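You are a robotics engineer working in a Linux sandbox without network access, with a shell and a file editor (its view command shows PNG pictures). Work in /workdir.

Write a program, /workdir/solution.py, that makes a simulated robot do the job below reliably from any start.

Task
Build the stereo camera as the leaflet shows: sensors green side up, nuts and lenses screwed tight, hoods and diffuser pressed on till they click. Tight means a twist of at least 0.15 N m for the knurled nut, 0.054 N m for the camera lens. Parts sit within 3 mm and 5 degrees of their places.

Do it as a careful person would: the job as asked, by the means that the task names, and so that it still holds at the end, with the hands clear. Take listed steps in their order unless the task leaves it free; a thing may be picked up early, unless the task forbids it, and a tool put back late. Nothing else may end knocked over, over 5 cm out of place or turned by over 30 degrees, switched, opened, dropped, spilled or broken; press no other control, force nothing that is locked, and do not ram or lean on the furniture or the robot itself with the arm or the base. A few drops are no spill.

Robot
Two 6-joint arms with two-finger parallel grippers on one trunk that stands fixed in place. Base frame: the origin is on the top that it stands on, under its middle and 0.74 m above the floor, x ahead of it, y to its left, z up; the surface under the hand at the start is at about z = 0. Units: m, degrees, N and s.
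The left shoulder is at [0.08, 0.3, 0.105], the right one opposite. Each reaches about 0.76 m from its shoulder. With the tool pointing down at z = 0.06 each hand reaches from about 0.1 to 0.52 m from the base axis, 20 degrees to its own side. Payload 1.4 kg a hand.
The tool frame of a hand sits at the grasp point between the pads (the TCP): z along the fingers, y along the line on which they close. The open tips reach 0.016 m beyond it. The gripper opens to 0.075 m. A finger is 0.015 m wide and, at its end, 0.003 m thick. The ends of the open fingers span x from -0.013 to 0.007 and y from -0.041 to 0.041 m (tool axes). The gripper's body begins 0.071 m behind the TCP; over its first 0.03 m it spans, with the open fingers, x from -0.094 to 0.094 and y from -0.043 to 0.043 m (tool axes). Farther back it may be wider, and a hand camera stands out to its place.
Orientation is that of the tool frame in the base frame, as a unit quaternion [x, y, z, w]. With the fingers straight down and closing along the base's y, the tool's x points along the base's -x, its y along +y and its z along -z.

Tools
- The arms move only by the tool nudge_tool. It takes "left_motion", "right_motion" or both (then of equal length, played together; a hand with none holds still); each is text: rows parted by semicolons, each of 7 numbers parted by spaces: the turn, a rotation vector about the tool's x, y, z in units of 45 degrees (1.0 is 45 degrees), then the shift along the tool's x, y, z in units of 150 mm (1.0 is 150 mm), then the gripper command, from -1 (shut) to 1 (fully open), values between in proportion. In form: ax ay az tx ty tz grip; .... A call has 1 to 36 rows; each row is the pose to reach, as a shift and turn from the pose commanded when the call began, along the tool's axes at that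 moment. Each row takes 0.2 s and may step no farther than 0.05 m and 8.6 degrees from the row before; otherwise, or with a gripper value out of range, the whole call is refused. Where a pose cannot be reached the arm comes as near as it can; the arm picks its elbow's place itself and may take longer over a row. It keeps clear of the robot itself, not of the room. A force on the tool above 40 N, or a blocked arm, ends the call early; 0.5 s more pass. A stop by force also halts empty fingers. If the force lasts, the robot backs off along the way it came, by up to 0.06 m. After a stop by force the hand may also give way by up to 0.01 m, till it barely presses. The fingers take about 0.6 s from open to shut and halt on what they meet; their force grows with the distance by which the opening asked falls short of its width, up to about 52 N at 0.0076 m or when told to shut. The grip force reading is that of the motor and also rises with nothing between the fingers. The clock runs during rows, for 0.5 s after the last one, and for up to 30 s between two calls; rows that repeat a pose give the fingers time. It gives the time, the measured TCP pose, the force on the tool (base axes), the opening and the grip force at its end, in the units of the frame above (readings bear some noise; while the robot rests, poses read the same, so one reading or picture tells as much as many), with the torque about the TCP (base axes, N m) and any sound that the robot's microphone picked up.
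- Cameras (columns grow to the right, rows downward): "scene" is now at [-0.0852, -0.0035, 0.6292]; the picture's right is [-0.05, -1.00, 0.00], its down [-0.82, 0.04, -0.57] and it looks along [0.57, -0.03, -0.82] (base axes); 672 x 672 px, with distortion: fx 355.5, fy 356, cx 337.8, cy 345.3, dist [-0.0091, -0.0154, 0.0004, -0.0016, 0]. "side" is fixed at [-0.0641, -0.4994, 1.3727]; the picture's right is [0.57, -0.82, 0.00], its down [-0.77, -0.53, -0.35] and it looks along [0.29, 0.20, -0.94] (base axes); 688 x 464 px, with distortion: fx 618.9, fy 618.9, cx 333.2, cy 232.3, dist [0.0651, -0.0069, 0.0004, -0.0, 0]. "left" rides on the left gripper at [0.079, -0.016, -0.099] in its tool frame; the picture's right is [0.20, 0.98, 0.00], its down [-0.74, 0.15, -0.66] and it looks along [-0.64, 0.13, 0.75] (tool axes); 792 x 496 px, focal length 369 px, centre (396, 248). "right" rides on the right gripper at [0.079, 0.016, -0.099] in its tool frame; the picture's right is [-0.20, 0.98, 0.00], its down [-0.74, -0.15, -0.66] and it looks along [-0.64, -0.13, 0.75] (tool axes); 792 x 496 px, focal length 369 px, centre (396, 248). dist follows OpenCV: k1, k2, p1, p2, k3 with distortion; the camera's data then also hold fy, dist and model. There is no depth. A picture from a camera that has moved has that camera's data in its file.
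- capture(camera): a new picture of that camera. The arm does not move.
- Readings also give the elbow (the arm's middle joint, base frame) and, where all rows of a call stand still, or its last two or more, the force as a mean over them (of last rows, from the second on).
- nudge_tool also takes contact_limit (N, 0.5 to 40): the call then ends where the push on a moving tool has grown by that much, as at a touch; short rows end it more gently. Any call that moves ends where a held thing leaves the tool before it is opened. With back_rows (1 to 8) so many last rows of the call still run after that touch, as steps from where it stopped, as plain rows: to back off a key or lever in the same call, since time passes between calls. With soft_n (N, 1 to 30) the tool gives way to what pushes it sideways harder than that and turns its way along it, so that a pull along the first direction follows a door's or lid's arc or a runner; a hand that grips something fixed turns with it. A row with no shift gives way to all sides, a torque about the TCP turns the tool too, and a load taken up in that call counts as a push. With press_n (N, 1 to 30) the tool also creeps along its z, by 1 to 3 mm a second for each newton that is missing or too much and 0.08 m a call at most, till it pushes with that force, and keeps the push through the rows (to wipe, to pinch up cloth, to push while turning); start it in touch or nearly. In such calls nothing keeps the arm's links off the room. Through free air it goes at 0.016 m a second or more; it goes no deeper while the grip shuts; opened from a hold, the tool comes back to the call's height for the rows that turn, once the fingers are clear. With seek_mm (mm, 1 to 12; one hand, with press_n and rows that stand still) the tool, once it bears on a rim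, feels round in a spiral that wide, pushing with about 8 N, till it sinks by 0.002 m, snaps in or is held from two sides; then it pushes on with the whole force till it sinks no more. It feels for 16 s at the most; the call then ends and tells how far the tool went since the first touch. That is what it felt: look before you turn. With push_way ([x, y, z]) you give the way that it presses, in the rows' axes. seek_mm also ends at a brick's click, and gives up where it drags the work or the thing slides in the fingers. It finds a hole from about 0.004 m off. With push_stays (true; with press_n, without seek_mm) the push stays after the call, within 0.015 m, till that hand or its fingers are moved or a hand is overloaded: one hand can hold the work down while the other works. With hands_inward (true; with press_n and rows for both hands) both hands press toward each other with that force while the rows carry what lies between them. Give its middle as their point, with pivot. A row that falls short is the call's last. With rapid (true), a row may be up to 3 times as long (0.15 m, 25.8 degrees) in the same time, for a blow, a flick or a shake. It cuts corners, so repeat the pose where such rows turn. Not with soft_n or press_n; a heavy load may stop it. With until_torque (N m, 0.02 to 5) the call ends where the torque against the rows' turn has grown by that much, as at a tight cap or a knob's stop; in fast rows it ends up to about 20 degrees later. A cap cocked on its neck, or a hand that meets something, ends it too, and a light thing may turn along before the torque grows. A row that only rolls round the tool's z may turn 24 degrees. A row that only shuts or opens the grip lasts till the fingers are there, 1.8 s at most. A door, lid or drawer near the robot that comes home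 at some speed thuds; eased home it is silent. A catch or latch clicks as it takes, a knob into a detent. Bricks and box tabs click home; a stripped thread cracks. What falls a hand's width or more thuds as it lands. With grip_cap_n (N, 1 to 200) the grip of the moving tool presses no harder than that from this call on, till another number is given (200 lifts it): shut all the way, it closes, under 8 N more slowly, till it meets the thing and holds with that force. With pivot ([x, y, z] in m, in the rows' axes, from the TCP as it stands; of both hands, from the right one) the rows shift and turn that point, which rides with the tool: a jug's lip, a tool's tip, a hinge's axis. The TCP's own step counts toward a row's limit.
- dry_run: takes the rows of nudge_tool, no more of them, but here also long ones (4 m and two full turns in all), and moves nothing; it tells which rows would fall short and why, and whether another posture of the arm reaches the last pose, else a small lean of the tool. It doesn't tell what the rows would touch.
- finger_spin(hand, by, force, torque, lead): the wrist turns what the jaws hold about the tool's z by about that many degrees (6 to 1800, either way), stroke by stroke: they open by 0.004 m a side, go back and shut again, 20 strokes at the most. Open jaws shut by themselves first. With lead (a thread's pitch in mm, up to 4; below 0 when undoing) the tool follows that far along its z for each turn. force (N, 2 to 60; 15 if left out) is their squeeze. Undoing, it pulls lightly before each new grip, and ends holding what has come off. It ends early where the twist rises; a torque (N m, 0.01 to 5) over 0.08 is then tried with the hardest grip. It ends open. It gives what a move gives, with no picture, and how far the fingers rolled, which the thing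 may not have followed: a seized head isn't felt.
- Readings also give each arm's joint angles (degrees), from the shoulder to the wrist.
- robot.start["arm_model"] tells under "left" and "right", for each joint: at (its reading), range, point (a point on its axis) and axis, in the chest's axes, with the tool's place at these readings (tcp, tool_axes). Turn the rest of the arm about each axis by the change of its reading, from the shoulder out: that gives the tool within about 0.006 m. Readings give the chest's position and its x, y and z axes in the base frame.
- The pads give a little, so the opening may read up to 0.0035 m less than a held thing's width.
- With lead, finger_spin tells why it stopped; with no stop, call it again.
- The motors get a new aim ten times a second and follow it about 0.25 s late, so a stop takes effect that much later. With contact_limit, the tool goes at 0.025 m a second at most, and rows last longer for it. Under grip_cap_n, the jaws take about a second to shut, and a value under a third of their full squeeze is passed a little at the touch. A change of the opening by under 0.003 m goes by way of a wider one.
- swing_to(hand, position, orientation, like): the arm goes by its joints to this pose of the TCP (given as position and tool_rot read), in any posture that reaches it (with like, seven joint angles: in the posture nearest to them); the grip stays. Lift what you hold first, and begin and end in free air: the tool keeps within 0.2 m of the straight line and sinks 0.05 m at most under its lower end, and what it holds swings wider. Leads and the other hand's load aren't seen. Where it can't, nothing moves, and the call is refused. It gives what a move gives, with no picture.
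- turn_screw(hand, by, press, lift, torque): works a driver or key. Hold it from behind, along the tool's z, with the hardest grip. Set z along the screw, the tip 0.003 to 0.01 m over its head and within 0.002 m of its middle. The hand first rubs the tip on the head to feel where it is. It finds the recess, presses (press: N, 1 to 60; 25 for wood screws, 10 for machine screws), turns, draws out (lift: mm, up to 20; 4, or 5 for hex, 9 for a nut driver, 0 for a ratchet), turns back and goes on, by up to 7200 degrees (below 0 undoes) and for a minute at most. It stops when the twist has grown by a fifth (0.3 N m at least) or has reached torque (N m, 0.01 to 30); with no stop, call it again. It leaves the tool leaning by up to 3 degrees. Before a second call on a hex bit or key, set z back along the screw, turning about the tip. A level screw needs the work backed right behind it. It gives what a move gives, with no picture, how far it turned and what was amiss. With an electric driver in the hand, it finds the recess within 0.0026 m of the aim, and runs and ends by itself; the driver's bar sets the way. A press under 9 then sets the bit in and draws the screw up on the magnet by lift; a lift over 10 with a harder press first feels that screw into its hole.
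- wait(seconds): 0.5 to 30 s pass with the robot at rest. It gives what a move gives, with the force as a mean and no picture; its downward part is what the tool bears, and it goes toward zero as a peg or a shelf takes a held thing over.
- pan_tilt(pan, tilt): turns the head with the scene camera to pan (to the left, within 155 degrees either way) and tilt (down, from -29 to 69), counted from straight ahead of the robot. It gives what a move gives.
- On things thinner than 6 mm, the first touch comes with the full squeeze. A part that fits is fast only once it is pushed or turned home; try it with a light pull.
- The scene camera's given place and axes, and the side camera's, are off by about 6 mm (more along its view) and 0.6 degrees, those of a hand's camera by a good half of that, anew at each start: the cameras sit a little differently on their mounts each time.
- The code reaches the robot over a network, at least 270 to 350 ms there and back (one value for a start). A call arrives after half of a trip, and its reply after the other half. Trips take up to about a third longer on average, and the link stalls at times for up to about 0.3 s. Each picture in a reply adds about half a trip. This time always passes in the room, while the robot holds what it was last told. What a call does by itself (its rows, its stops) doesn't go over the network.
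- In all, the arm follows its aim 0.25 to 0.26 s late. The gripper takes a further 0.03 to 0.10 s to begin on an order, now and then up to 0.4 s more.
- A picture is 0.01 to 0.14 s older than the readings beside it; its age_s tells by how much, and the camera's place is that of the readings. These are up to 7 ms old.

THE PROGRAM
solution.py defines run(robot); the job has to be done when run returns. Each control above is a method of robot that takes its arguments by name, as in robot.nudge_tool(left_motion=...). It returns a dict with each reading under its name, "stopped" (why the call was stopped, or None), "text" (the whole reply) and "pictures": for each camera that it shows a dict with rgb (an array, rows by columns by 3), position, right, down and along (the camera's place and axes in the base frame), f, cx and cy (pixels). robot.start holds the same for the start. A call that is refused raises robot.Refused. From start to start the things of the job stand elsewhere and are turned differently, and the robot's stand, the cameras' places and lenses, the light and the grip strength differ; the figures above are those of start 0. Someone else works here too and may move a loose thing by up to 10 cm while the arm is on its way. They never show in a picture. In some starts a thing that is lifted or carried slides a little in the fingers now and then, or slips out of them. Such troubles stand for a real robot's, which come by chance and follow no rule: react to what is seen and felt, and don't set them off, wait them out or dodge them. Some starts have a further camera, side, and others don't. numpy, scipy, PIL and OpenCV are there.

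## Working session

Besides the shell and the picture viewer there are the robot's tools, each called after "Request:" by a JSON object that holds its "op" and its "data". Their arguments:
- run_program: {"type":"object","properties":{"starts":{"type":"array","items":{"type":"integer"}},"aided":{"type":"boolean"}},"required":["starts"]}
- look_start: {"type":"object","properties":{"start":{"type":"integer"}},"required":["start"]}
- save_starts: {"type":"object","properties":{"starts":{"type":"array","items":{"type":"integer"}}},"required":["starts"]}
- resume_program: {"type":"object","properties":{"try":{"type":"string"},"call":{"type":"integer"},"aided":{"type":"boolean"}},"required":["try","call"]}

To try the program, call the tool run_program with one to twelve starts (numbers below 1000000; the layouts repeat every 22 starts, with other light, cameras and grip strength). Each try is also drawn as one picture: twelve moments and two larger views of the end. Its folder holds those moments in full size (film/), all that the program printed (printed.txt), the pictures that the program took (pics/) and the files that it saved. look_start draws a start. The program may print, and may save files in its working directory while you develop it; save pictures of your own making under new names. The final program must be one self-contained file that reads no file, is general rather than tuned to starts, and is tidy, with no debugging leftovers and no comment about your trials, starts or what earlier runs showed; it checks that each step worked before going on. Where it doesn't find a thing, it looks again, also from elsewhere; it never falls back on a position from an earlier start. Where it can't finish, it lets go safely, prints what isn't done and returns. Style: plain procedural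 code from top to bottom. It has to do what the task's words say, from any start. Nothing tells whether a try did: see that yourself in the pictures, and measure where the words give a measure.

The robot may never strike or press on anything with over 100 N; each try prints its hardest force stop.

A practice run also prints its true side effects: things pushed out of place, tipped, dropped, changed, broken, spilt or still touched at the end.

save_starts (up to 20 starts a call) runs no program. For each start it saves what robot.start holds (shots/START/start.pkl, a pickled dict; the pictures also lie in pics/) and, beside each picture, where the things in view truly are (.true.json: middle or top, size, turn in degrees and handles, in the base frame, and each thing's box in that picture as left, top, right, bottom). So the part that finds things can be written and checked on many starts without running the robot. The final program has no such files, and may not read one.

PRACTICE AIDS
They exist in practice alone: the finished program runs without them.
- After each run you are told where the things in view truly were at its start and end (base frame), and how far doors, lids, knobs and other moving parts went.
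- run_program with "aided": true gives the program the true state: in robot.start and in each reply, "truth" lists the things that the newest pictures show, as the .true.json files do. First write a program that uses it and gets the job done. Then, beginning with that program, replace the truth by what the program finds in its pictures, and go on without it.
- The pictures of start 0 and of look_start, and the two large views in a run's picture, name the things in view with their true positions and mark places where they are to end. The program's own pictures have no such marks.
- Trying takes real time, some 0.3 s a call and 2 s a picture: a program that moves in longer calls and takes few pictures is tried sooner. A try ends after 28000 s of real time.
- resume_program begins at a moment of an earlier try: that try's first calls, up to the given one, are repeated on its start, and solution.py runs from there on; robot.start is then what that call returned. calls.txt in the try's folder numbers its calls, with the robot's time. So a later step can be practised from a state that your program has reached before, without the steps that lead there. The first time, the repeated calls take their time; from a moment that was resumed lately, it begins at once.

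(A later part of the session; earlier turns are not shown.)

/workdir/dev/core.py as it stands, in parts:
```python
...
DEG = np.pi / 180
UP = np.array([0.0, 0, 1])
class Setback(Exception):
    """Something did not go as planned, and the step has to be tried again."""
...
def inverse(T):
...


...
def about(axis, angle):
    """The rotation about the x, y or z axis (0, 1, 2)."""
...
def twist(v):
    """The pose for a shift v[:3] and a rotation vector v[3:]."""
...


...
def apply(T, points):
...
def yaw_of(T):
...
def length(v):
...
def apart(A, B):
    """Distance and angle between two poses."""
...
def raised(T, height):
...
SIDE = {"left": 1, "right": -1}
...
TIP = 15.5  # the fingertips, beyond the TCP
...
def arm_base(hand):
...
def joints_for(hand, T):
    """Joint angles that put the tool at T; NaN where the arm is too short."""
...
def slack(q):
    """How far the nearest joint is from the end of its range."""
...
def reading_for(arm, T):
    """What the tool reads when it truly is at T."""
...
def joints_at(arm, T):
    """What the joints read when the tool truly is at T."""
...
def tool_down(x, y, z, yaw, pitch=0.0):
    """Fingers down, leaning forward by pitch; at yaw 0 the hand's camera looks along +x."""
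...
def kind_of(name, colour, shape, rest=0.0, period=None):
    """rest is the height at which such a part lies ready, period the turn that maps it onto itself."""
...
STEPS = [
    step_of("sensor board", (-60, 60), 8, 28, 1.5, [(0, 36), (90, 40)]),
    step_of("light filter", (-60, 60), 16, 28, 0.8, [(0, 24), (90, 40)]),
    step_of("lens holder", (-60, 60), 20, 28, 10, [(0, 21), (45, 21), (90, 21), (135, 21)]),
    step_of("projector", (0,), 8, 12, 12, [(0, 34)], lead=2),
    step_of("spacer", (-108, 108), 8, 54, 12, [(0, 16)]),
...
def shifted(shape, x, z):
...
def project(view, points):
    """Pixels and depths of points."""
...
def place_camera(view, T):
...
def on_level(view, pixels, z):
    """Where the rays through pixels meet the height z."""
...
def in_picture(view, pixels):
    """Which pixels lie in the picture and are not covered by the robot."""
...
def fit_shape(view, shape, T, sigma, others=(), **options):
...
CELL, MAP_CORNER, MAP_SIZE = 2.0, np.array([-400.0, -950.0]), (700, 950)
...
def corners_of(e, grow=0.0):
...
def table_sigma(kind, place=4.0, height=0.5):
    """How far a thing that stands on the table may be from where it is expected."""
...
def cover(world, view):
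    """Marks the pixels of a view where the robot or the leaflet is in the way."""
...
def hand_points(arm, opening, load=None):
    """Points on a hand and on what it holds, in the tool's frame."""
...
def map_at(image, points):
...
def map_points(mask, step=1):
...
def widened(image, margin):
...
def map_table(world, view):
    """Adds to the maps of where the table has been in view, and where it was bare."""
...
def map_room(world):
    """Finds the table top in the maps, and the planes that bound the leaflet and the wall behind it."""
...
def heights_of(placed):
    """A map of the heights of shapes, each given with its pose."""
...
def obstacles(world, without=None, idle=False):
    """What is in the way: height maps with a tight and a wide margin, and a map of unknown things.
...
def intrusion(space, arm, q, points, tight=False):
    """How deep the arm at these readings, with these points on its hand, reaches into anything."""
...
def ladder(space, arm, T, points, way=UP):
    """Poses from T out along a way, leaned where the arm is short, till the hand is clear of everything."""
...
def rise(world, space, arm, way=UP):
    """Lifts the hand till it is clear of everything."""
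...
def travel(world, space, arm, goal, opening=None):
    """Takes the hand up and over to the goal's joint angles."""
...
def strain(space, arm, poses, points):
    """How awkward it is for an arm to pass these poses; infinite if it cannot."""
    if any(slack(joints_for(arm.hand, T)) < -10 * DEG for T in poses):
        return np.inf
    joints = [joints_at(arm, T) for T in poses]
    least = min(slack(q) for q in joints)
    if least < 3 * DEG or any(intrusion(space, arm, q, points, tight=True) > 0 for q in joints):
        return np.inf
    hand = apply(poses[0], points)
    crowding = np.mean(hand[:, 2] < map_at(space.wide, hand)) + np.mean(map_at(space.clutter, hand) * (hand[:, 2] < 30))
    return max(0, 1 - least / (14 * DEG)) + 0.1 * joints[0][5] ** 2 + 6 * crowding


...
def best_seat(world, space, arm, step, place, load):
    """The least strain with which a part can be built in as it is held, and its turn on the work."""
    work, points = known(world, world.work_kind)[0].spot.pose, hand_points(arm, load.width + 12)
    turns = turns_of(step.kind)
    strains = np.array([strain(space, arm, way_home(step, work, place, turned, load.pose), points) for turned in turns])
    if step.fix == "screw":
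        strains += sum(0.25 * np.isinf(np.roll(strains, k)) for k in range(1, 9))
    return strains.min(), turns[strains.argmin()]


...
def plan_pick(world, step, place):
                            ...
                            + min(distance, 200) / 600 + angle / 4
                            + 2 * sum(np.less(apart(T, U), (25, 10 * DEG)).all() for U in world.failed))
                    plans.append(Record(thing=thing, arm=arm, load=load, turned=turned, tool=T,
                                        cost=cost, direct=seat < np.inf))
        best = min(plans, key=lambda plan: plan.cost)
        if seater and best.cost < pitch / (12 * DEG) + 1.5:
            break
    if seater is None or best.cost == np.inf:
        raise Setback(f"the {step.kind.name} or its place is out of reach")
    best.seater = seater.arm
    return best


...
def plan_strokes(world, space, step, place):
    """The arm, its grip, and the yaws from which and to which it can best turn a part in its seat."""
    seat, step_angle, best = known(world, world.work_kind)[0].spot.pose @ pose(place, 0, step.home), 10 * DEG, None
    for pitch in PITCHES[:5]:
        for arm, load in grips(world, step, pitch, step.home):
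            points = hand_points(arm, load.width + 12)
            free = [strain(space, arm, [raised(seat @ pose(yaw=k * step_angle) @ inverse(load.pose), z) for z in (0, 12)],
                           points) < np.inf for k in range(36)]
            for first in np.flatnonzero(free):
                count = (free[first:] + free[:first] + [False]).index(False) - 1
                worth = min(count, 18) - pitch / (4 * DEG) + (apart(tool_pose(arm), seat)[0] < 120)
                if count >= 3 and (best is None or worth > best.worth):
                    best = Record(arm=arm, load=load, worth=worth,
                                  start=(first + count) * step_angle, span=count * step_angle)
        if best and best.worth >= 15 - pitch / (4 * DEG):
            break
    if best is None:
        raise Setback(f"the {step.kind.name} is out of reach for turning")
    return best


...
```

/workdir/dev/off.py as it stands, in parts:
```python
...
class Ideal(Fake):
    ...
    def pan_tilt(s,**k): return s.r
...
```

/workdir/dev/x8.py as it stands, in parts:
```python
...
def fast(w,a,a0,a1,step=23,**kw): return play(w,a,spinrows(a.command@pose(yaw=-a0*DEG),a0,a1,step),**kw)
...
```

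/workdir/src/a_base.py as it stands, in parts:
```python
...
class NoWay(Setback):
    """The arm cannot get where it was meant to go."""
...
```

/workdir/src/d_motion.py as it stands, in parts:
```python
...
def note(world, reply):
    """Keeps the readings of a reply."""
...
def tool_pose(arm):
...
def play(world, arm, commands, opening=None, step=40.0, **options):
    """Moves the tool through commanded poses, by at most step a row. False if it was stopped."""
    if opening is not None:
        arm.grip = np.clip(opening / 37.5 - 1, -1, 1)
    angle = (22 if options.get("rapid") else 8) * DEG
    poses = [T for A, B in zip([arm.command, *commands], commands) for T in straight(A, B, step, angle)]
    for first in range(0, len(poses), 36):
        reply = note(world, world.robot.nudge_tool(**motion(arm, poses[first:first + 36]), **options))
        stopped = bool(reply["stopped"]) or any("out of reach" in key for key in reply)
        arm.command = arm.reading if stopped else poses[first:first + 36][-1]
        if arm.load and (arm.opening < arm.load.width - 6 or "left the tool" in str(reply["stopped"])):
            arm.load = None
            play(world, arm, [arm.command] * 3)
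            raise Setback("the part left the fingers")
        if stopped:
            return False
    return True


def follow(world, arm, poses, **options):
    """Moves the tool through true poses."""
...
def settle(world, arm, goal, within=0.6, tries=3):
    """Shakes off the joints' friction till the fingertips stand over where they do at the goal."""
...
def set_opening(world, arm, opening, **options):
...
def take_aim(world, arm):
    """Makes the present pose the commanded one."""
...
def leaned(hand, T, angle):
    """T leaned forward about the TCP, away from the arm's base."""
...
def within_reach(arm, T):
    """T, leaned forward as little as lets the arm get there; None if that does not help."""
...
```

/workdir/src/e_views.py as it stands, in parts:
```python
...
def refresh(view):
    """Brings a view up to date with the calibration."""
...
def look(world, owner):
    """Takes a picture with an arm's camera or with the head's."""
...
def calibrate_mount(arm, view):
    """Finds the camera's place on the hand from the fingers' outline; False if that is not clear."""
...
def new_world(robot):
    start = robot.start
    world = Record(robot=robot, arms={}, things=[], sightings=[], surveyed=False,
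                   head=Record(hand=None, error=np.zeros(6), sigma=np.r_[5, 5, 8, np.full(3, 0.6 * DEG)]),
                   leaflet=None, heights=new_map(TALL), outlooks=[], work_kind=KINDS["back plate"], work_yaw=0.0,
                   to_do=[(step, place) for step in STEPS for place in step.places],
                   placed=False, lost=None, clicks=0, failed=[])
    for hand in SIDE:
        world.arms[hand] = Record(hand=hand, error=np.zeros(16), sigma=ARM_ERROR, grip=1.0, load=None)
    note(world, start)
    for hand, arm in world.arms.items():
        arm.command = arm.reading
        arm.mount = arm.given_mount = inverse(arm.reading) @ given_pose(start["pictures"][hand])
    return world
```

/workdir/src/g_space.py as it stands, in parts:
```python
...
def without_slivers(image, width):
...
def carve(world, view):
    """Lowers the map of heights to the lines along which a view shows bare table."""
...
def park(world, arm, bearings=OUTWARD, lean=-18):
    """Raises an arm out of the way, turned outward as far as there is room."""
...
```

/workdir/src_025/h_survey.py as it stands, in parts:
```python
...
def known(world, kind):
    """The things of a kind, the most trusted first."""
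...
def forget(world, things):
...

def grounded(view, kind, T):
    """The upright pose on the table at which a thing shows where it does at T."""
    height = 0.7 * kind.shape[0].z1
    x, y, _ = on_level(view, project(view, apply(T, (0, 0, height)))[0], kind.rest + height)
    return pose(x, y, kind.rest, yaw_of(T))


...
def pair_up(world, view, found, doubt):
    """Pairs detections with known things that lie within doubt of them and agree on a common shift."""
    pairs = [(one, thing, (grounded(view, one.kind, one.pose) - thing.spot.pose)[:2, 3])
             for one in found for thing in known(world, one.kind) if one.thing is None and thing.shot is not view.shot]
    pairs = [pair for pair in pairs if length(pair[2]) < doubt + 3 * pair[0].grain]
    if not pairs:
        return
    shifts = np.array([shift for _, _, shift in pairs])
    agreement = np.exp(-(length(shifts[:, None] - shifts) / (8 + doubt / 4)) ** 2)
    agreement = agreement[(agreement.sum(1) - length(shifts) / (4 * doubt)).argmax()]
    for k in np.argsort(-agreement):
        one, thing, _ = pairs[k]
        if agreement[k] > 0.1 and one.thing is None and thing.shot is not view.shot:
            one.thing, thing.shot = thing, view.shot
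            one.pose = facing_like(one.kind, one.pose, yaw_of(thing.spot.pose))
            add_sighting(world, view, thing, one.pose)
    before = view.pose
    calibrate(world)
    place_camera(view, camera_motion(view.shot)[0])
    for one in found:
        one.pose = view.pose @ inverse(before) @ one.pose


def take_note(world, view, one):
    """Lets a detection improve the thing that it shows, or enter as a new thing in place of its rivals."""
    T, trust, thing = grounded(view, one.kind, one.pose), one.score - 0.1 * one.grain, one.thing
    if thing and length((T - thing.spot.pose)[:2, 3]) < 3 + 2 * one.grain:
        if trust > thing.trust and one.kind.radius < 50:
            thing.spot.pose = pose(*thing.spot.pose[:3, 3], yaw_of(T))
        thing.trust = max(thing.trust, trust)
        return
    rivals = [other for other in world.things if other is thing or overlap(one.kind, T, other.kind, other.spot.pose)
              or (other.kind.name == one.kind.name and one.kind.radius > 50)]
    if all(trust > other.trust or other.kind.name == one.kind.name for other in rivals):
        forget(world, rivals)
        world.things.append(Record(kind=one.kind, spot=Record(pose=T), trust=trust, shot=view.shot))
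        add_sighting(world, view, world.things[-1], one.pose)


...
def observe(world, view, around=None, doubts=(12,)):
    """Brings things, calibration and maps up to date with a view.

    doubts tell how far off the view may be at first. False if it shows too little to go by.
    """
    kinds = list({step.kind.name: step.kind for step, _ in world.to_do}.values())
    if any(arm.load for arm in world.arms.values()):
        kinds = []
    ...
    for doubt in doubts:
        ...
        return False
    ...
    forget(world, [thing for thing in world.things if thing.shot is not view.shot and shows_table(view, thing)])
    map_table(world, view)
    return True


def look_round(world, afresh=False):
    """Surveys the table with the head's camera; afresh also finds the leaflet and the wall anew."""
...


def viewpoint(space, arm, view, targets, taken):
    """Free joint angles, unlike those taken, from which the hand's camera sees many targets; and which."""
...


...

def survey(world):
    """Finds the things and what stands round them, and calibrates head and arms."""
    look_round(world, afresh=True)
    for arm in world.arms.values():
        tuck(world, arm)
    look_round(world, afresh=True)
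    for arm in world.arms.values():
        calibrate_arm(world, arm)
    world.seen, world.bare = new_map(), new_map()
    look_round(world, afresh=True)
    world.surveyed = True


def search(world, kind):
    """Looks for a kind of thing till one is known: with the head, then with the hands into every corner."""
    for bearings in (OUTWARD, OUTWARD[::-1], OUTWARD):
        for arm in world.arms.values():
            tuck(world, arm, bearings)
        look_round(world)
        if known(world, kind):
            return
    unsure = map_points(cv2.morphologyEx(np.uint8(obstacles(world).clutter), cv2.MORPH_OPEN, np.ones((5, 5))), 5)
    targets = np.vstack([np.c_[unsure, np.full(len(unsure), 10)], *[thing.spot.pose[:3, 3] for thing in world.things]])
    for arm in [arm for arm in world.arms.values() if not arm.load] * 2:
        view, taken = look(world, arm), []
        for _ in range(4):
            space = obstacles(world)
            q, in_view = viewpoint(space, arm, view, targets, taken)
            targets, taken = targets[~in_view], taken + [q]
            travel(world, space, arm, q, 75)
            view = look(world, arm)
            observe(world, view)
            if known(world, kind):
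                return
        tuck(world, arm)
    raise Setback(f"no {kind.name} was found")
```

```bash
cd /workdir && python - <<'E'
def sub(path, old, new, count=1):
    s=open(path).read(); assert old in s,(path,old); open(path,'w').write(s.replace(old,new,count))
d='src/d_motion.py'
sub(d,'''            arm.load = None
            play(world, arm, [arm.command] * 3)
''','''            world.lost, arm.load = Record(arm=arm, pose=tool_pose(arm) @ arm.load.pose), None
            play(world, arm, [arm.command] * 3)
''')
h='src/h_survey.py'
sub(h,'''def grounded(view, kind, T):
    """The upright pose on the table at which a thing shows where it does at T."""
    height = 0.7 * kind.shape[0].z1
    x, y, _ = on_level(view, project(view, apply(T, (0, 0, height)))[0], kind.rest + height)
    return pose(x, y, kind.rest, yaw_of(T))
''','''def grounded(view, one, thing):
    """The upright pose in which a detection would show as it does: as high as the thing, or else as is usual."""
    rest, middle = thing.spot.pose[2, 3] if thing else one.kind.rest, 0.7 * one.kind.shape[0].z1
    x, y, _ = on_level(view, project(view, apply(one.pose, (0, 0, middle)))[0], rest + middle)
    return pose(x, y, rest, yaw_of(one.pose))
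''')
sub(h,"(grounded(view, one.kind, one.pose) - thing.spot.pose)","(grounded(view, one, thing) - thing.spot.pose)")
sub(h,"grounded(view, one.kind, one.pose), one.score","grounded(view, one, one.thing), one.score")
sub(h,"    map_table(world, view)\n","    if world.surveyed or view.shot.owner is world.head:\n        carve(world, view)\n")
s=open(h).read()
i=s.index('def look_round'); j=s.index('def viewpoint')
s=s[:i]+'''def head_views(world, pans=(0, 50, -50)):
    views = []
    for pan in pans:
        note(world, world.robot.pan_tilt(pan=pan, tilt=58))
        views.append(look(world, world.head))
    return views


def look_round(world, pans=(0, 50, -50)):
    for view in head_views(world, pans):
        observe(world, view)


def look_at_room(world):
    """Maps the table, the wall and the leaflet anew with the head's camera; returns its views."""
    views, world.leaflet = head_views(world), None
    for view in views:
        carve(world, cover(world, view))
    map_room(world, views)
    return views


def look_behind_arms(world):
    """Leans the arms forward and looks at what they hid."""
    for arm in world.arms.values():
        with suppress(NoWay):
            park(world, arm, (-25, -10, 5, -40), lean=25)
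        look_round(world, [50 * SIDE[arm.hand]])
        park(world, arm)


'''+s[j:]
i=s.index('def survey')
s=s[:i]+'''def survey(world):
    """Finds the things and what stands round them, and calibrates head and arms."""
    look_at_room(world)
    for arm in world.arms.values():
        above = [within_reach(arm, raised(arm.command, z)) for z in np.arange(10, 320 - arm.command[2, 3], 30)]
        follow(world, arm, [T for T in above if T is not None])
    for arm in world.arms.values():
        park(world, arm)
    for view in look_at_room(world):
        observe(world, refresh(view), doubts=(35, 12))
    look_behind_arms(world)
    for arm in world.arms.values():
        calibrate_arm(world, arm)
    for view in look_at_room(world):
        observe(world, refresh(view))
    world.surveyed = True


def search(world, kind):
    """Looks for a kind of thing till one is known: with the head, then with the hands into every corner."""
    for arm in world.arms.values():
        park(world, arm)
    look_round(world, (0, 50, 100, -50, -100))
    if not known(world, kind):
        look_behind_arms(world)
    unsure = map_points(without_slivers(obstacles(world).clutter, 10), 5)
    targets = np.vstack([np.c_[unsure, np.full(len(unsure), 10)], *[thing.spot.pose[:3, 3] for thing in world.things]])
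    for arm in list(world.arms.values()) * 2:
        taken = []
        for _ in range(4):
            if known(world, kind):
                return
            with suppress(NoWay):
                targets = targets[~look_from_aside(world, arm, targets, taken)]
                observe(world, look(world, arm))
        park(world, arm)
    if not known(world, kind):
        raise Setback(f"no {kind.name} was found")
'''
i=s.index('def viewpoint'); j=s.index('def survey')
s=s[:i]+'''def look_from_aside(world, arm, targets, taken):
    """Takes a hand to a posture, unlike those taken, from which its camera sees many targets; returns which."""
    random, points, choices = np.random.default_rng(len(taken)), hand_points(arm, 75), []
    space, view = obstacles(world), Record(**vars(arm.blank))
    for _ in range(600):
        bearing, radius, z, roll, pitch = random.uniform((-2.3, 130, 95, -1.7, 0), (2.3, 560, 170, 1.7, 0.6))
        x, y, _ = arm_base(arm.hand) + radius * about(2, bearing)[:, 0]
        T = leaned(arm.hand, tool_down(x, y, z, bearing + roll), pitch * random.integers(2))
        q = joints_for(arm.hand, T)
        if slack(q) > 8 * DEG:
            place_camera(view, T @ arm.mount)
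            pixels, depth = project(view, targets)
            worth = in_picture(view, pixels) * (depth > 60) * np.minimum(1, 280 / np.maximum(depth, 1)) ** 2
            novelty = min([1.2] + [length((q - other) * (1, 1, 1, 1, 1, 0.6)) for other in taken])
            choices.append((np.sqrt(worth.sum()) * novelty, T, worth > 0.4))
    for _, T, in_view in sorted(choices, key=lambda choice: -choice[0]):
        q = joints_at(arm, T)
        if slack(q) > 0 and intrusion(space, arm, q, points) <= (0 if world.surveyed else -12):
            taken.append(q)
            travel(world, space, arm, q, 75)
            return in_view
    raise NoWay("there is no place to look from")


def calibrate_arm(world, arm):
    """Looks at the things from several sides, to learn where the hand and its camera truly are."""
    set_opening(world, arm, 75)
    view, taken, good, mounted = look(world, arm), [], 0, False
    arm.blank = Record(f=view.f, centre=view.centre, covered=view.covered)
    for _ in range(10):
        targets = np.vstack([apply(thing.spot.pose, [(x, 0, 10)]) for thing in world.things
                             for x in ((-100, 0, 100) if thing.kind.radius > 50 else (0,))])
        with suppress(NoWay):
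            look_from_aside(world, arm, targets, taken)
            view = look(world, arm)
            mounted = mounted or calibrate_mount(arm, view)
            good += observe(world, refresh(view), doubts=((70, 30, 12), (35, 12), (20, 12))[min(good, 2)])
        if good == 5:
            break
    park(world, arm)


'''+s[j:]
open(h,'w').write(s)
E
cat > src/i_plan.py <<'E'


# ---------------------------------------------------------------- planning grips

PITCHES = DEG * np.array([0, 12, -12, 24, -24, 35, -35, 45, 55])
ROOM = 12.0  # how much wider than a part the fingers open
TIP_CORNERS = np.array([(6.4, 0, 15.1), (5, 0, TIP), (-6.6, 0, 12.8)])


def grip_at(point, tip, yaw, pitch):
    """The tool's pose with its pads on either side of a point (x, y), and its lowest corner at the height tip."""
    T = tool_down(0, 0, 0, yaw, pitch)
    return pose(*point - apply(T, (0, 0, 10))[:2], tip - apply(T, TIP_CORNERS)[:, 2].min()) @ T


def turns_of(kind):
    return [pose(yaw=yaw) for yaw in np.arange(0, 2 * np.pi - 0.01, kind.period or 15 * DEG)]


def strain(space, arm, poses, points):
    """How awkward it is for an arm to pass these poses; infinite if it cannot."""
    if any(slack(joints_for(arm.hand, T)) < -10 * DEG for T in poses):
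        return np.inf
    joints = [joints_at(arm, T) for T in poses]
    least = min(slack(q) for q in joints)
    if least < 2 * DEG or any(intrusion(space, arm, q, points, tight=True) > 0 for q in joints):
        return np.inf
    hand = apply(poses[0], points)
    crowding = np.mean(hand[:, 2] < map_at(space.wide, hand)) + np.mean(map_at(space.clutter, hand) * (hand[:, 2] < 30))
    failures = sum(np.exp(-np.sum(np.divide(apart(poses[0], T), (40, 25 * DEG)) ** 2))
                   for other, T in space.failed if other is arm)
    return max(0, 1 - least / (14 * DEG)) + 0.1 * joints[0][5] ** 2 + 6 * crowding + 4 * failures


def way_in(T, top):
    """The tool's poses for taking or leaving a part at T: there, farther out, and just clear of the height top."""
    clear = np.clip((top + 8 - apply(T, TIP_CORNERS)[:, 2].min()) / -T[2, 2], 8, 45)
    return [T @ pose(z=-distance) for distance in (0, clear / 2, clear)]


def seat_of(world, step, place):
    works = known(world, world.work_kind)
    if not works:
        raise Setback("the work is not in sight")
    return works[0].spot.pose @ pose(place, 0, step.home)


def best_seat(world, space, arm, step, place, load):
    """The least strain with which a part can be built in as it is held, and its turn on the work."""
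    seat, turns, points = seat_of(world, step, place), turns_of(step.kind), hand_points(arm, load.width + ROOM)
    strains = np.array([strain(space, arm, [raised(seat @ turned @ inverse(load.pose), z) for z in (1, step.lift + 9)],
                               points) for turned in turns])
    if step.fix == "screw":
        strains += sum(0.25 * np.isinf(np.roll(strains, k)) for k in range(1, 9))
    return strains.min(), turns[strains.argmin()]


def grips(world, step, pitch, rest):
    """Each arm with each way of holding a part that rests at a height."""
    return [(arm, Record(kind=step.kind, width=width,
                         pose=inverse(grip_at(np.zeros(2), max(step.tip, 0.8 - rest), yaw * DEG, pitch))))
            for arm in world.arms.values() for yaw, width in step.holds]


def plan_pick(world, step, place):
    """Chooses thing, arm and grip. Unless the plan is direct, the part has to be set down for the seater."""
    things = known(world, step.kind)[:sum(other is step for other, _ in world.to_do)]
    spaces = [obstacles(world, thing, idle=True) for thing in things]
    seater, best = None, Record(cost=np.inf)
    for pitch in PITCHES:
        leaning = max(pitch, -1.3 * pitch) / (12 * DEG)
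        if seater and best.cost < leaning + 0.5:
            continue
        may_seat = abs(pitch) <= 24 * DEG or (seater is None and pitch <= 45 * DEG)
        for thing, space in zip(things, spaces):
            for arm, load in grips(world, step, pitch, thing.spot.pose[2, 3]):
                seat = best_seat(world, space, arm, step, place, load)[0] if may_seat else np.inf
                if seat + leaning < (seater.cost if seater else np.inf):
                    seater = Record(arm=arm, cost=seat + leaning)
                points = hand_points(arm, load.width + ROOM)
                for turned in turns_of(step.kind):
                    T = thing.spot.pose @ turned @ inverse(load.pose)
                    poses = way_in(T, thing.spot.pose[2, 3] + step.kind.height)
                    distance, angle = apart(tool_pose(arm), T)
                    cost = (strain(space, arm, poses, points) + min(seat, 6) + leaning
                            + min(distance, 200) / 600 + angle / 4)
                    if cost < best.cost:
                        best = Record(thing=thing, arm=arm, load=load, turned=turned, poses=poses,
                                      cost=cost, direct=seat < 8)
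    if seater is None or best.cost == np.inf:
        raise Setback(f"the {step.kind.name} or its place is out of reach")
    best.seater = seater.arm
    return best


def plan_drop(world, space, arm, load, seater, lie):
    """The tool's poses for setting a load down on bare table in the attitude lie, where the seater can take it."""
    bare = (world.heights == 0) & (world.table > 0) & (space.tight == 0)
    room = CELL * cv2.distanceTransform(np.uint8(bare), cv2.DIST_L2, 3)
    spots = map_points(room > min(load.kind.radius + 15, 0.9 * room.max()), 10)
    awkward = (np.abs(length(spots - arm_base(seater.hand)[:2]) - 330) / 80 - np.minimum(map_at(room, spots), 90) / 25
               + np.abs(length(spots - arm_base(arm.hand)[:2]) - 360) / 200 + length(spots - arm.reading[:2, 3]) / 300)
    points, top = hand_points(arm, load.width + ROOM), top_of(load.kind, lie)
    for x, y in spots[np.argsort(awkward)[:120:3]]:
        ways = [way_in(pose(x, y, 2, yaw) @ lie @ inverse(load.pose), top) for yaw in np.arange(0, 360, 20) * DEG]
        strains = [strain(space, arm, poses, points) for poses in ways]
        if min(strains) < 3:
            return ways[np.argmin(strains)]
    return None


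def top_of(kind, T):
    return max(apply(T, corners_of(e))[:, 2].max() for e in kind.shape)


def plan_strokes(world, space, step, place):
    """The arm, its grip, and the yaws from which and to which it can best turn a part in its seat."""
    seat, notch, best = seat_of(world, step, place), 10 * DEG, None
    for pitch in PITCHES[:8]:
        for arm, load in grips(world, step, pitch, step.home):
            points = hand_points(arm, load.width + ROOM)
            poses = [seat @ pose(yaw=k * notch) @ inverse(load.pose) for k in range(36)]
            free = [strain(space, arm, [T, raised(T, 12)], points) < 3 for T in poses]
            for first in np.flatnonzero(free):
                count = (free[first:] + free[:first] + [False]).index(False) - 1
                worth = min(count, 18) - abs(pitch) / (4 * DEG) + (apart(tool_pose(arm), seat)[0] < 120)
                if count >= 3 and (best is None or worth > best.worth):
                    best = Record(arm=arm, load=load, worth=worth, start=(first + count) * notch, span=count * notch)
        if best and best.worth >= 15 - abs(pitch) / (4 * DEG):
            break
    if best is None:
        raise Setback(f"the {step.kind.name} is out of reach for turning")
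    return best
E
cat > src/j_handle.py <<'E'


# ---------------------------------------------------------------- taking and leaving parts

def make_way(world, arm):
    """Parks the other arm."""
    for other in world.arms.values():
        if other is not arm:
            park(world, other)


def go_over(world, arm, poses, opening=None, way=UP):
    """Brings the hand to free air over poses, the innermost first; returns the way down to the outermost."""
    world.aim = arm, poses[0]
    make_way(world, arm)
    space = obstacles(world)
    down = ladder(space, arm, poses[-1], hand_points(arm, opening or arm.opening, arm.load), way)[::-1]
    if not down:
        raise NoWay("the place is out of reach")
    travel(world, space, arm, joints_at(arm, down[0]), opening, then=down[::4] + poses[::-1])
    return down[::-2][::-1]


def part_sigma(kind, place, angle):
    return place, place, place, angle, angle, 2 * angle if kind.period else 1e-3


def approach(world, step, place):
    """Goes to a part and looks, till a plan holds on the spot; returns that plan and the poses down to it."""
    plan = None
    for _ in range(5):
        for kind in (world.work_kind, step.kind):
            if not known(world, kind):
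                search(world, kind)
        last, plan = plan, plan_pick(world, step, place)
        down = go_over(world, plan.arm, plan.poses, plan.load.width + ROOM, -plan.poses[0][:3, 2])
        if last and last.arm is plan.arm and last.thing is plan.thing:
            return plan, down
        view = look(world, plan.arm)
        observe(world, view, around=(plan.poses[0][:3, 3], 150))
        if plan.thing.shot is not view.shot:
            forget(world, [plan.thing])
    raise Setback(f"no {step.kind.name} was where it seemed to be")


def take_up(world, arm, load, poses):
    """Goes in along poses, the innermost first, grips the part that lies there as load tells, and lifts it."""
    grip, middle, clear = poses
    follow(world, arm, [clear], step=6)
    settle(world, arm, clear, within=1.5)
    follow(world, arm, [middle, grip @ pose(z=-4)], step=6)
    follow(world, arm, [grip], step=1.5)
    settle(world, arm, grip, within=1.0)
    set_opening(world, arm, 0, grip_cap_n=200)
    if abs(arm.opening - load.width + 1.5) > 3.5:
        set_opening(world, arm, max(arm.opening, load.width) + ROOM)
        raise Setback(f"the fingers did not shut on the {load.kind.name} as they should")
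    view = look(world, arm)
    T, support, _ = fit_shape(view, load.kind.shape, grip @ load.pose, part_sigma(load.kind, 2, 0.7 * DEG), search=6)
    arm.load = Record(kind=load.kind, width=load.width, pose=inverse(view.tool) @ T, support=support)
    world.lost = None
    forget(world, [thing for thing in known(world, load.kind) if apart(thing.spot.pose, T)[0] < 15])
    footprint = widened(heights_of([(load.kind.shape, T)]), 6) > 0
    np.minimum(world.heights, max(round(T[2, 3], -1) * 2, 0), out=world.heights, where=footprint)
    follow(world, arm, [raised(grip, 10)], step=4)
    rise(world, obstacles(world), arm, UP if grip[2, 2] < -0.9 else -grip[:3, 2])


def pick(world, step, place):
    """Takes a part up; returns the plan by which it did."""
    plan, down = approach(world, step, place)
    arm, kind = plan.arm, step.kind
    follow(world, arm, down, step=12)
    view = look(world, arm)
    T, support, _ = fit_shape(view, kind.shape, plan.thing.spot.pose @ plan.turned, table_sigma(kind, 5, 1), search=10)
    if support < 0.45:
        plan.thing.trust -= 0.2
        raise Setback(f"the {kind.name} is not clear from close by")
    T = pose(*T[:3, 3], yaw_of(T))
    take_up(world, arm, plan.load, way_in(T @ inverse(plan.load.pose), top_of(kind, T)))
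    return plan


def let_go(world, arm, way=UP):
    """Opens the fingers and takes the hand out."""
    width, arm.load = arm.load.width, None
    set_opening(world, arm, width + ROOM)
    rise(world, obstacles(world), arm, way)


def find_load(arm, view):
    """Measures how the part sits in the fingers; it may have slid."""
    load, T = arm.load, view.tool @ arm.load.pose
    best = fit_shape(view, load.kind.shape, T, part_sigma(load.kind, 1, DEG), search=6)
    if best[1] < 0.85 * load.support:
        for slide in (0, 4, 8, 12):
            for tilt in (0, -8, 8, -18, 18):
                slid = pose(z=-slide) @ view.tool @ twist((0, 0, 0, 0, tilt * DEG, 0)) @ load.pose
                fit = fit_shape(view, load.kind.shape, slid, part_sigma(load.kind, 3, 4 * DEG), search=10)
                best = fit if fit[1] > best[1] + 0.03 else best
    load.pose = inverse(view.tool) @ best[0]
    return best[0]


def set_down(world, arm, seater, lie=pose()):
    """Sets the held part down on the table, upright unless lie tells otherwise; returns its pose."""
    for _ in range(3):
        held = arm.load.pose
        poses = plan_drop(world, obstacles(world), arm, arm.load, seater, lie)
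        if poses is None:
            raise Setback("there is no room to set the part down")
        down = go_over(world, arm, [poses[0], raised(poses[0], 10)])
        find_load(arm, look(world, arm))
        if np.less(apart(held, arm.load.pose), (2.5, 5 * DEG)).all():
            break
    follow(world, arm, down, step=10)
    follow(world, arm, [raised(poses[0], 2), raised(poses[0], -4)], step=2)
    T = tool_pose(arm) @ arm.load.pose @ inverse(lie)
    T = pose(*T[:2, 3], 0, yaw_of(T)) @ lie
    world.things.append(Record(kind=arm.load.kind, spot=Record(pose=T), trust=1.0, shot=None))
    let_go(world, arm, -poses[0][:3, 2])
    return T
E
cat > src/l_build.py <<'E'


# ---------------------------------------------------------------- building parts in

def find_work(world, view, others=()):
    """The work's pose as a hand's camera sees it from close by."""
    guess, fits = seat_of(world, STEPS[0], 0) @ pose(z=-STEPS[0].home), []
    for shift, search_by in (((0, 0, 0), 10), ((0, 0, 0), 0), ((-3, 0, 0), 0), ((3, 0, 0), 0), ((0, 0, 0), 30)):
        fits.append(fit_shape(view, world.work_kind.shape, guess @ pose(*shift),
                              (4, 4, 1.5, 0.5 * DEG, 0.5 * DEG, 1.5 * DEG), others, search=search_by))
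        if fits[-1][1] > 0.8:
            break
    T, support, _ = max(fits, key=lambda fit: fit[1])
    if support < 0.5:
        raise Setback("the work is not where it was")
    known(world, world.work_kind)[0].spot = Record(pose=pose(*T[:2, 3], 0, yaw_of(T)))
    world.work_yaw = yaw_of(T)
    return T


def tool_over(arm, seat, height):
    """The tool's pose that holds its part at a height over a seat."""
    return raised(seat, height) @ inverse(arm.load.pose)


def offset_from(arm, seat):
    """Where the held part is, counted from a seat."""
    return (tool_pose(arm) @ arm.load.pose - seat)[:3, 3]


def lower(world, arm, seat, height, step):
    play(world, arm, [reading_for(arm, tool_over(arm, seat, height))], step=step)


def line_up(world, arm, step, place):
    """Brings the held part over its seat; returns the pose that it is to have, and how far the arm sags."""
    def measure():
        view = look(world, arm)
        return find_work(world, view, [(step.kind.shape, find_load(arm, view))]) @ pose(place, 0, step.home) @ turned

    for _ in range(3):
        space, held = obstacles(world), arm.load.pose
        cost, turned = best_seat(world, space, arm, step, place, arm.load)
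        if cost > 8:
            set_down(world, arm, arm)
            raise NoWay("the part cannot go in as it is held")
        seat = seat_of(world, step, place) @ turned
        first = tool_over(arm, seat, step.lift + 9)
        if step.kind.radius > 50:
            first = min((pose(*aside * seat[:3, 1] + 7 * UP) @ first for aside in (-50, 50)),
                        key=lambda T: strain(space, arm, [T], hand_points(arm, arm.opening)))
        follow(world, arm, go_over(world, arm, [tool_over(arm, seat, 0), first]), step=8)
        sag, seat = max(0, (arm.command - arm.reading)[2, 3]), measure()
        if np.less(apart(held, arm.load.pose), (2.5, 5 * DEG)).all():
            break
    if step.kind.radius > 50:
        follow(world, arm, [tool_over(arm, seat, step.lift + 9 + sag)], step=8)
        return seat, sag
    follow(world, arm, [tool_over(arm, seat, step.lift + 4 + sag)], step=1.5)
    return measure(), sag


def likeliest_spot(touches, sunk, sight, rise_by):
    """Where the seat most likely is, after touches at which the part sank or did not.

    A picture errs most along its line of sight, and by how much shows in the height at which the work is met.
    """
    grid = np.dstack(np.meshgrid(*[np.arange(-6, 6.1, 0.2)] * 2))
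    off = grid - np.clip(0.7 * sight[:2] * rise_by / min(sight[2], -0.5), -2, 2)
    chance = (1 + (length(off) ** 2 - (off @ sight[:2]) ** 2 * 1.2) / 2.5) ** -2.5
    for touch, has_sunk in zip(touches, sunk):
        near = np.exp(-(length(grid - touch[:2]) / 0.8) ** 4)
        chance *= near + 0.001 if has_sunk else 1 - 0.9 * near
    return grid.reshape(-1, 2)[cv2.GaussianBlur(chance, (0, 0), 2).argmax()]


def find_way_in(world, arm, step, seat, sag):
    """Touches down on one spot after another till the held part sinks in; returns the seat as felt."""
    sight = (seat - tool_pose(arm) @ arm.mount)[:3, 3]
    aim, touches = seat, []
    for count in range(16):
        follow(world, arm, [tool_over(arm, aim, step.lift + 2.5 + sag)], step=1.5)
        settle(world, arm, tool_over(arm, aim, step.lift + 2.5), within=0.5)
        lower(world, arm, aim, step.lift - 8, 1)
        touches.append(offset_from(arm, seat))
        heights = np.array(touches)[:, 2]
        rim_height = np.percentile(heights, 75)
        sunk = heights < max(rim_height, step.lift - 0.9) - 1.8
        if sunk[-1]:
            return pose(*(touches[-1] + (seat - aim)[:3, 3])[:2]) @ aim
        lower(world, arm, aim, step.lift + 6 + sag, 4)
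        waggle = (count > 3) * (count % 3 - 1) * 0.6 / step.kind.radius if step.kind.period else 0
        spot = likeliest_spot(touches, sunk, sight / length(sight), rim_height - step.lift)
        aim = pose(*spot) @ seat @ pose(yaw=waggle)
    raise Setback(f"the {step.kind.name} found no way in")


def slide_home(world, arm, step, seat):
    """Slides the held part down as far as it goes by itself; where it catches, the robot feels round."""
    for _ in range(3):
        lower(world, arm, seat, step.stop - 6, 3)
        if offset_from(arm, seat)[2] < step.stop + 2.5:
            return seat
        play(world, arm, [arm.command] * 2, press_n=3, seek_mm=3, push_way=list(-arm.command[2, :3]))
        take_aim(world, arm)
        if length(offset_from(arm, seat)[:2]) > 5:
            break
        seat = pose(*offset_from(arm, seat)[:2]) @ seat
    raise Setback(f"the {step.kind.name} stuck on its way in")


def held_in_seat(world, arm, step, place):
    """Whether a picture shows the held part in its seat. Pictures tell less along the line of sight."""
    view = look(world, arm)
    T = find_load(arm, view)
    seat = find_work(world, view, [(step.kind.shape, T)]) @ pose(place, 0, step.home + step.stop)
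    off, sight = (T - seat)[:3, 3], (T - view.pose)[:3, 3]
    return length(np.cross(off, sight)) / length(sight) < 3.3 and length(off) < 7


def press_home(world, arm, step, seat, clicks):
    """Presses the held part down till it clicks."""
    for depth in (8, 12, 17, 24):
        if world.clicks == clicks:
            lower(world, arm, seat, -depth, 1.5)
    lower(world, arm, seat, -1, 4)
    if world.clicks == clicks:
        raise Setback(f"the {step.kind.name} did not click")


def start_thread(world, arm, step, seat):
    """Gives the held part a first turn, pressing lightly, so that its thread takes."""
    space, points = obstacles(world), hand_points(arm, arm.load.width + ROOM)
    poses = []
    for angle in np.arange(7.5, 121, 7.5) * DEG:
        T = tool_over(arm, seat @ pose(yaw=-angle), step.stop)
        if strain(space, arm, [T], points) == np.inf:
            break
        poses.append(reading_for(arm, raised(T, -4)))
    if poses:
        play(world, arm, poses + [raised(poses[-1], 3)])


def insert(world, arm, step, place):
    """Puts the held part in its seat and lets go of it."""
    clicks = world.clicks
    seat = slide_home(world, arm, step, find_way_in(world, arm, step, *line_up(world, arm, step, place)))
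    if step.fix == "click":
        press_home(world, arm, step, seat, clicks)
    elif not held_in_seat(world, arm, step, place):
        raise Setback(f"the {step.kind.name} went down beside its seat")
    if step.fix == "screw":
        start_thread(world, arm, step, seat)
    world.placed = True
    let_go(world, arm)


def seen_in_seat(world, arm, step, place, heights):
    """Looks at a part in its seat; returns the seat's pose and the part's height over it."""
    view, home = look(world, arm), pose(place, 0, step.home)
    seat = find_work(world, view, [(step.kind.shape, raised(seat_of(world, step, place), np.mean(heights)))]) @ home
    sigma = (0.3, 0.3, 3, 0.3 * DEG, 0.3 * DEG, DEG if step.kind.period else 1e-3)
    others = [(world.work_kind.shape, seat @ inverse(home))]
    T, support, _ = max((fit_shape(view, step.kind.shape, raised(seat, z), sigma, others) for z in heights),
                        key=lambda fit: fit[1])
    if support < 0.35:
        world.placed, world.lost = False, Record(arm=arm, pose=seat)
        raise Setback(f"the {step.kind.name} is not in its seat")
    return seat, (inverse(seat) @ T)[2, 3]


def stroke(world, arm, step, tool_at, span, near_home):
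    """Turns the gripped part by up to span; returns how far it did, and whether the part has come tight."""
    angles = np.linspace(0, span, 2 + int(span / ((7.5 if near_home else 15) * DEG)))[1:]
    if play(world, arm, [reading_for(arm, tool_at(angle)) for angle in angles],
            until_torque=step.tight / 2, rapid=not near_home):
        return span, arm.torque[2] >= step.tight
    turned = min(np.linspace(0, span, 200), key=lambda angle: apart(tool_at(angle), tool_pose(arm))[1])
    for turned in np.arange(turned, min(turned + 36 * DEG, span + 3 * DEG), 3 * DEG):
        follow(world, arm, [tool_at(turned)] * 3)
        if arm.torque[2] >= step.tight:
            return turned, True
    return turned, False


def screw_in(world, step, place):
    """Turns a part that sits on its thread down, stroke by stroke, till it is tight."""
    plan = plan_strokes(world, obstacles(world, idle=True), step, place)
    arm, seat, height = plan.arm, seat_of(world, step, place), step.stop

    def tool_at(angle):
        return raised(seat, height) @ pose(yaw=plan.start - angle) @ inverse(plan.load.pose)

    over = raised(tool_at(0), step.kind.height - step.tip + 5)
    follow(world, arm, go_over(world, arm, [tool_at(0), over], plan.load.width + ROOM), step=10)
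    seat, height = seen_in_seat(world, arm, step, place, np.arange(0, step.stop + 3, 2))
    follow(world, arm, [tool_at(0)], step=4)
    for _ in range(int(12 * 2 * np.pi / plan.span)):
        seat, height = seen_in_seat(world, arm, step, place, height + np.array([-1.5, 0, 1]))
        follow(world, arm, [tool_at(0)], step=2)
        settle(world, arm, tool_at(0), within=1.5)
        set_opening(world, arm, 0, grip_cap_n=step.squeeze)
        if arm.opening < plan.load.width - 6:
            set_opening(world, arm, plan.load.width + ROOM)
            raise Setback(f"the fingers missed the {step.kind.name}")
        turned, tight = stroke(world, arm, step, tool_at, plan.span, height < 1.8)
        set_opening(world, arm, plan.load.width + ROOM)
        if tight and seen_in_seat(world, arm, step, place, (-1, 0, 1))[1] < 1:
            return
        back = np.linspace(turned, 0, 2 + int(turned / (18 * DEG)))[1:]
        follow(world, arm, [tool_at(angle) for angle in back], rapid=True)
    raise Setback(f"the {step.kind.name} did not come tight")


def mark_built(world, step, place):
    """Adds a part to the model of the work."""
    before = world.work_kind
    colour = "orange" if step.kind.name == "front plate" else before.colour
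    shape = before.shape + shifted(step.kind.shape, place, step.home)
    world.work_kind = kind_of(before.name, colour, shape, period=np.pi)
    for work in known(world, before):
        work.kind = world.work_kind
    world.placed, world.failed = False, []
    world.to_do.pop(0)


def build_in(world, step, place):
    """Fetches a part, puts it in its place and makes it fast."""
    while not world.placed:
        holding = [arm for arm in world.arms.values() if arm.load]
        if holding:
            insert(world, holding[0], step, place)
            if step.fix != "screw":
                seen_in_seat(world, holding[0], step, place, (0, 2))
        else:
            plan = pick(world, step, place)
            if not plan.direct:
                set_down(world, plan.arm, plan.seater)
    if step.fix == "screw":
        screw_in(world, step, place)
    mark_built(world, step, place)


# ---------------------------------------------------------------- the job

def recover(world, setbacks):
    """Takes the hands out of the way and looks at the table again. A part is tried once more as it is held."""
    for arm in world.arms.values():
        if arm.load and setbacks < 2 and known(world, world.work_kind):
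            return
        if arm.load:
            set_down(world, arm, arm)
    for arm in world.arms.values():
        park(world, arm)
    look_round(world)
    world.lost = None


def stand_down(world):
    """Sets down what a hand still holds, parks the arms and turns the head to the work."""
    for arm in world.arms.values():
        with suppress(Setback, world.robot.Refused):
            if arm.load:
                set_down(world, arm, arm)
    for arm in world.arms.values():
        with suppress(Setback, world.robot.Refused):
            park(world, arm)
    for work in known(world, world.work_kind):
        world.robot.pan_tilt(pan=np.arctan2(work.spot.pose[1, 3], work.spot.pose[0, 3]) / DEG, tilt=58)


def run(robot):
    world, setbacks, upset = new_world(robot), 0, False
    while world.to_do and setbacks < 10:
        world.aim = None
        try:
            if not world.surveyed:
                survey(world)
            elif upset:
                recover(world, setbacks)
            build_in(world, *world.to_do[0])
            setbacks, upset = 0, False
        except (Setback, robot.Refused) as setback:
            print("Setback:", setback)
            upset = not isinstance(setback, NoWay) or bool(world.lost)
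            setbacks += 1 if upset else 0.2
            if world.aim and not world.lost:
                world.failed.append(world.aim)
    stand_down(world)
    if world.to_do:
        print("Not done:", ", ".join(step.kind.name for step, _ in world.to_do))
    else:
        print("The camera is built.")
E
rm src/j_steps.py; sed -i 's/placed=False, lost=None, clicks=0, failed=\[\])/placed=False, lost=None, clicks=0, aim=None, failed=[])/' src/e_views.py; python dev/build.py; python -m pyflakes dev/core.py 2>&1 | head
```

```text
python3.13: No module named pyflakes
```

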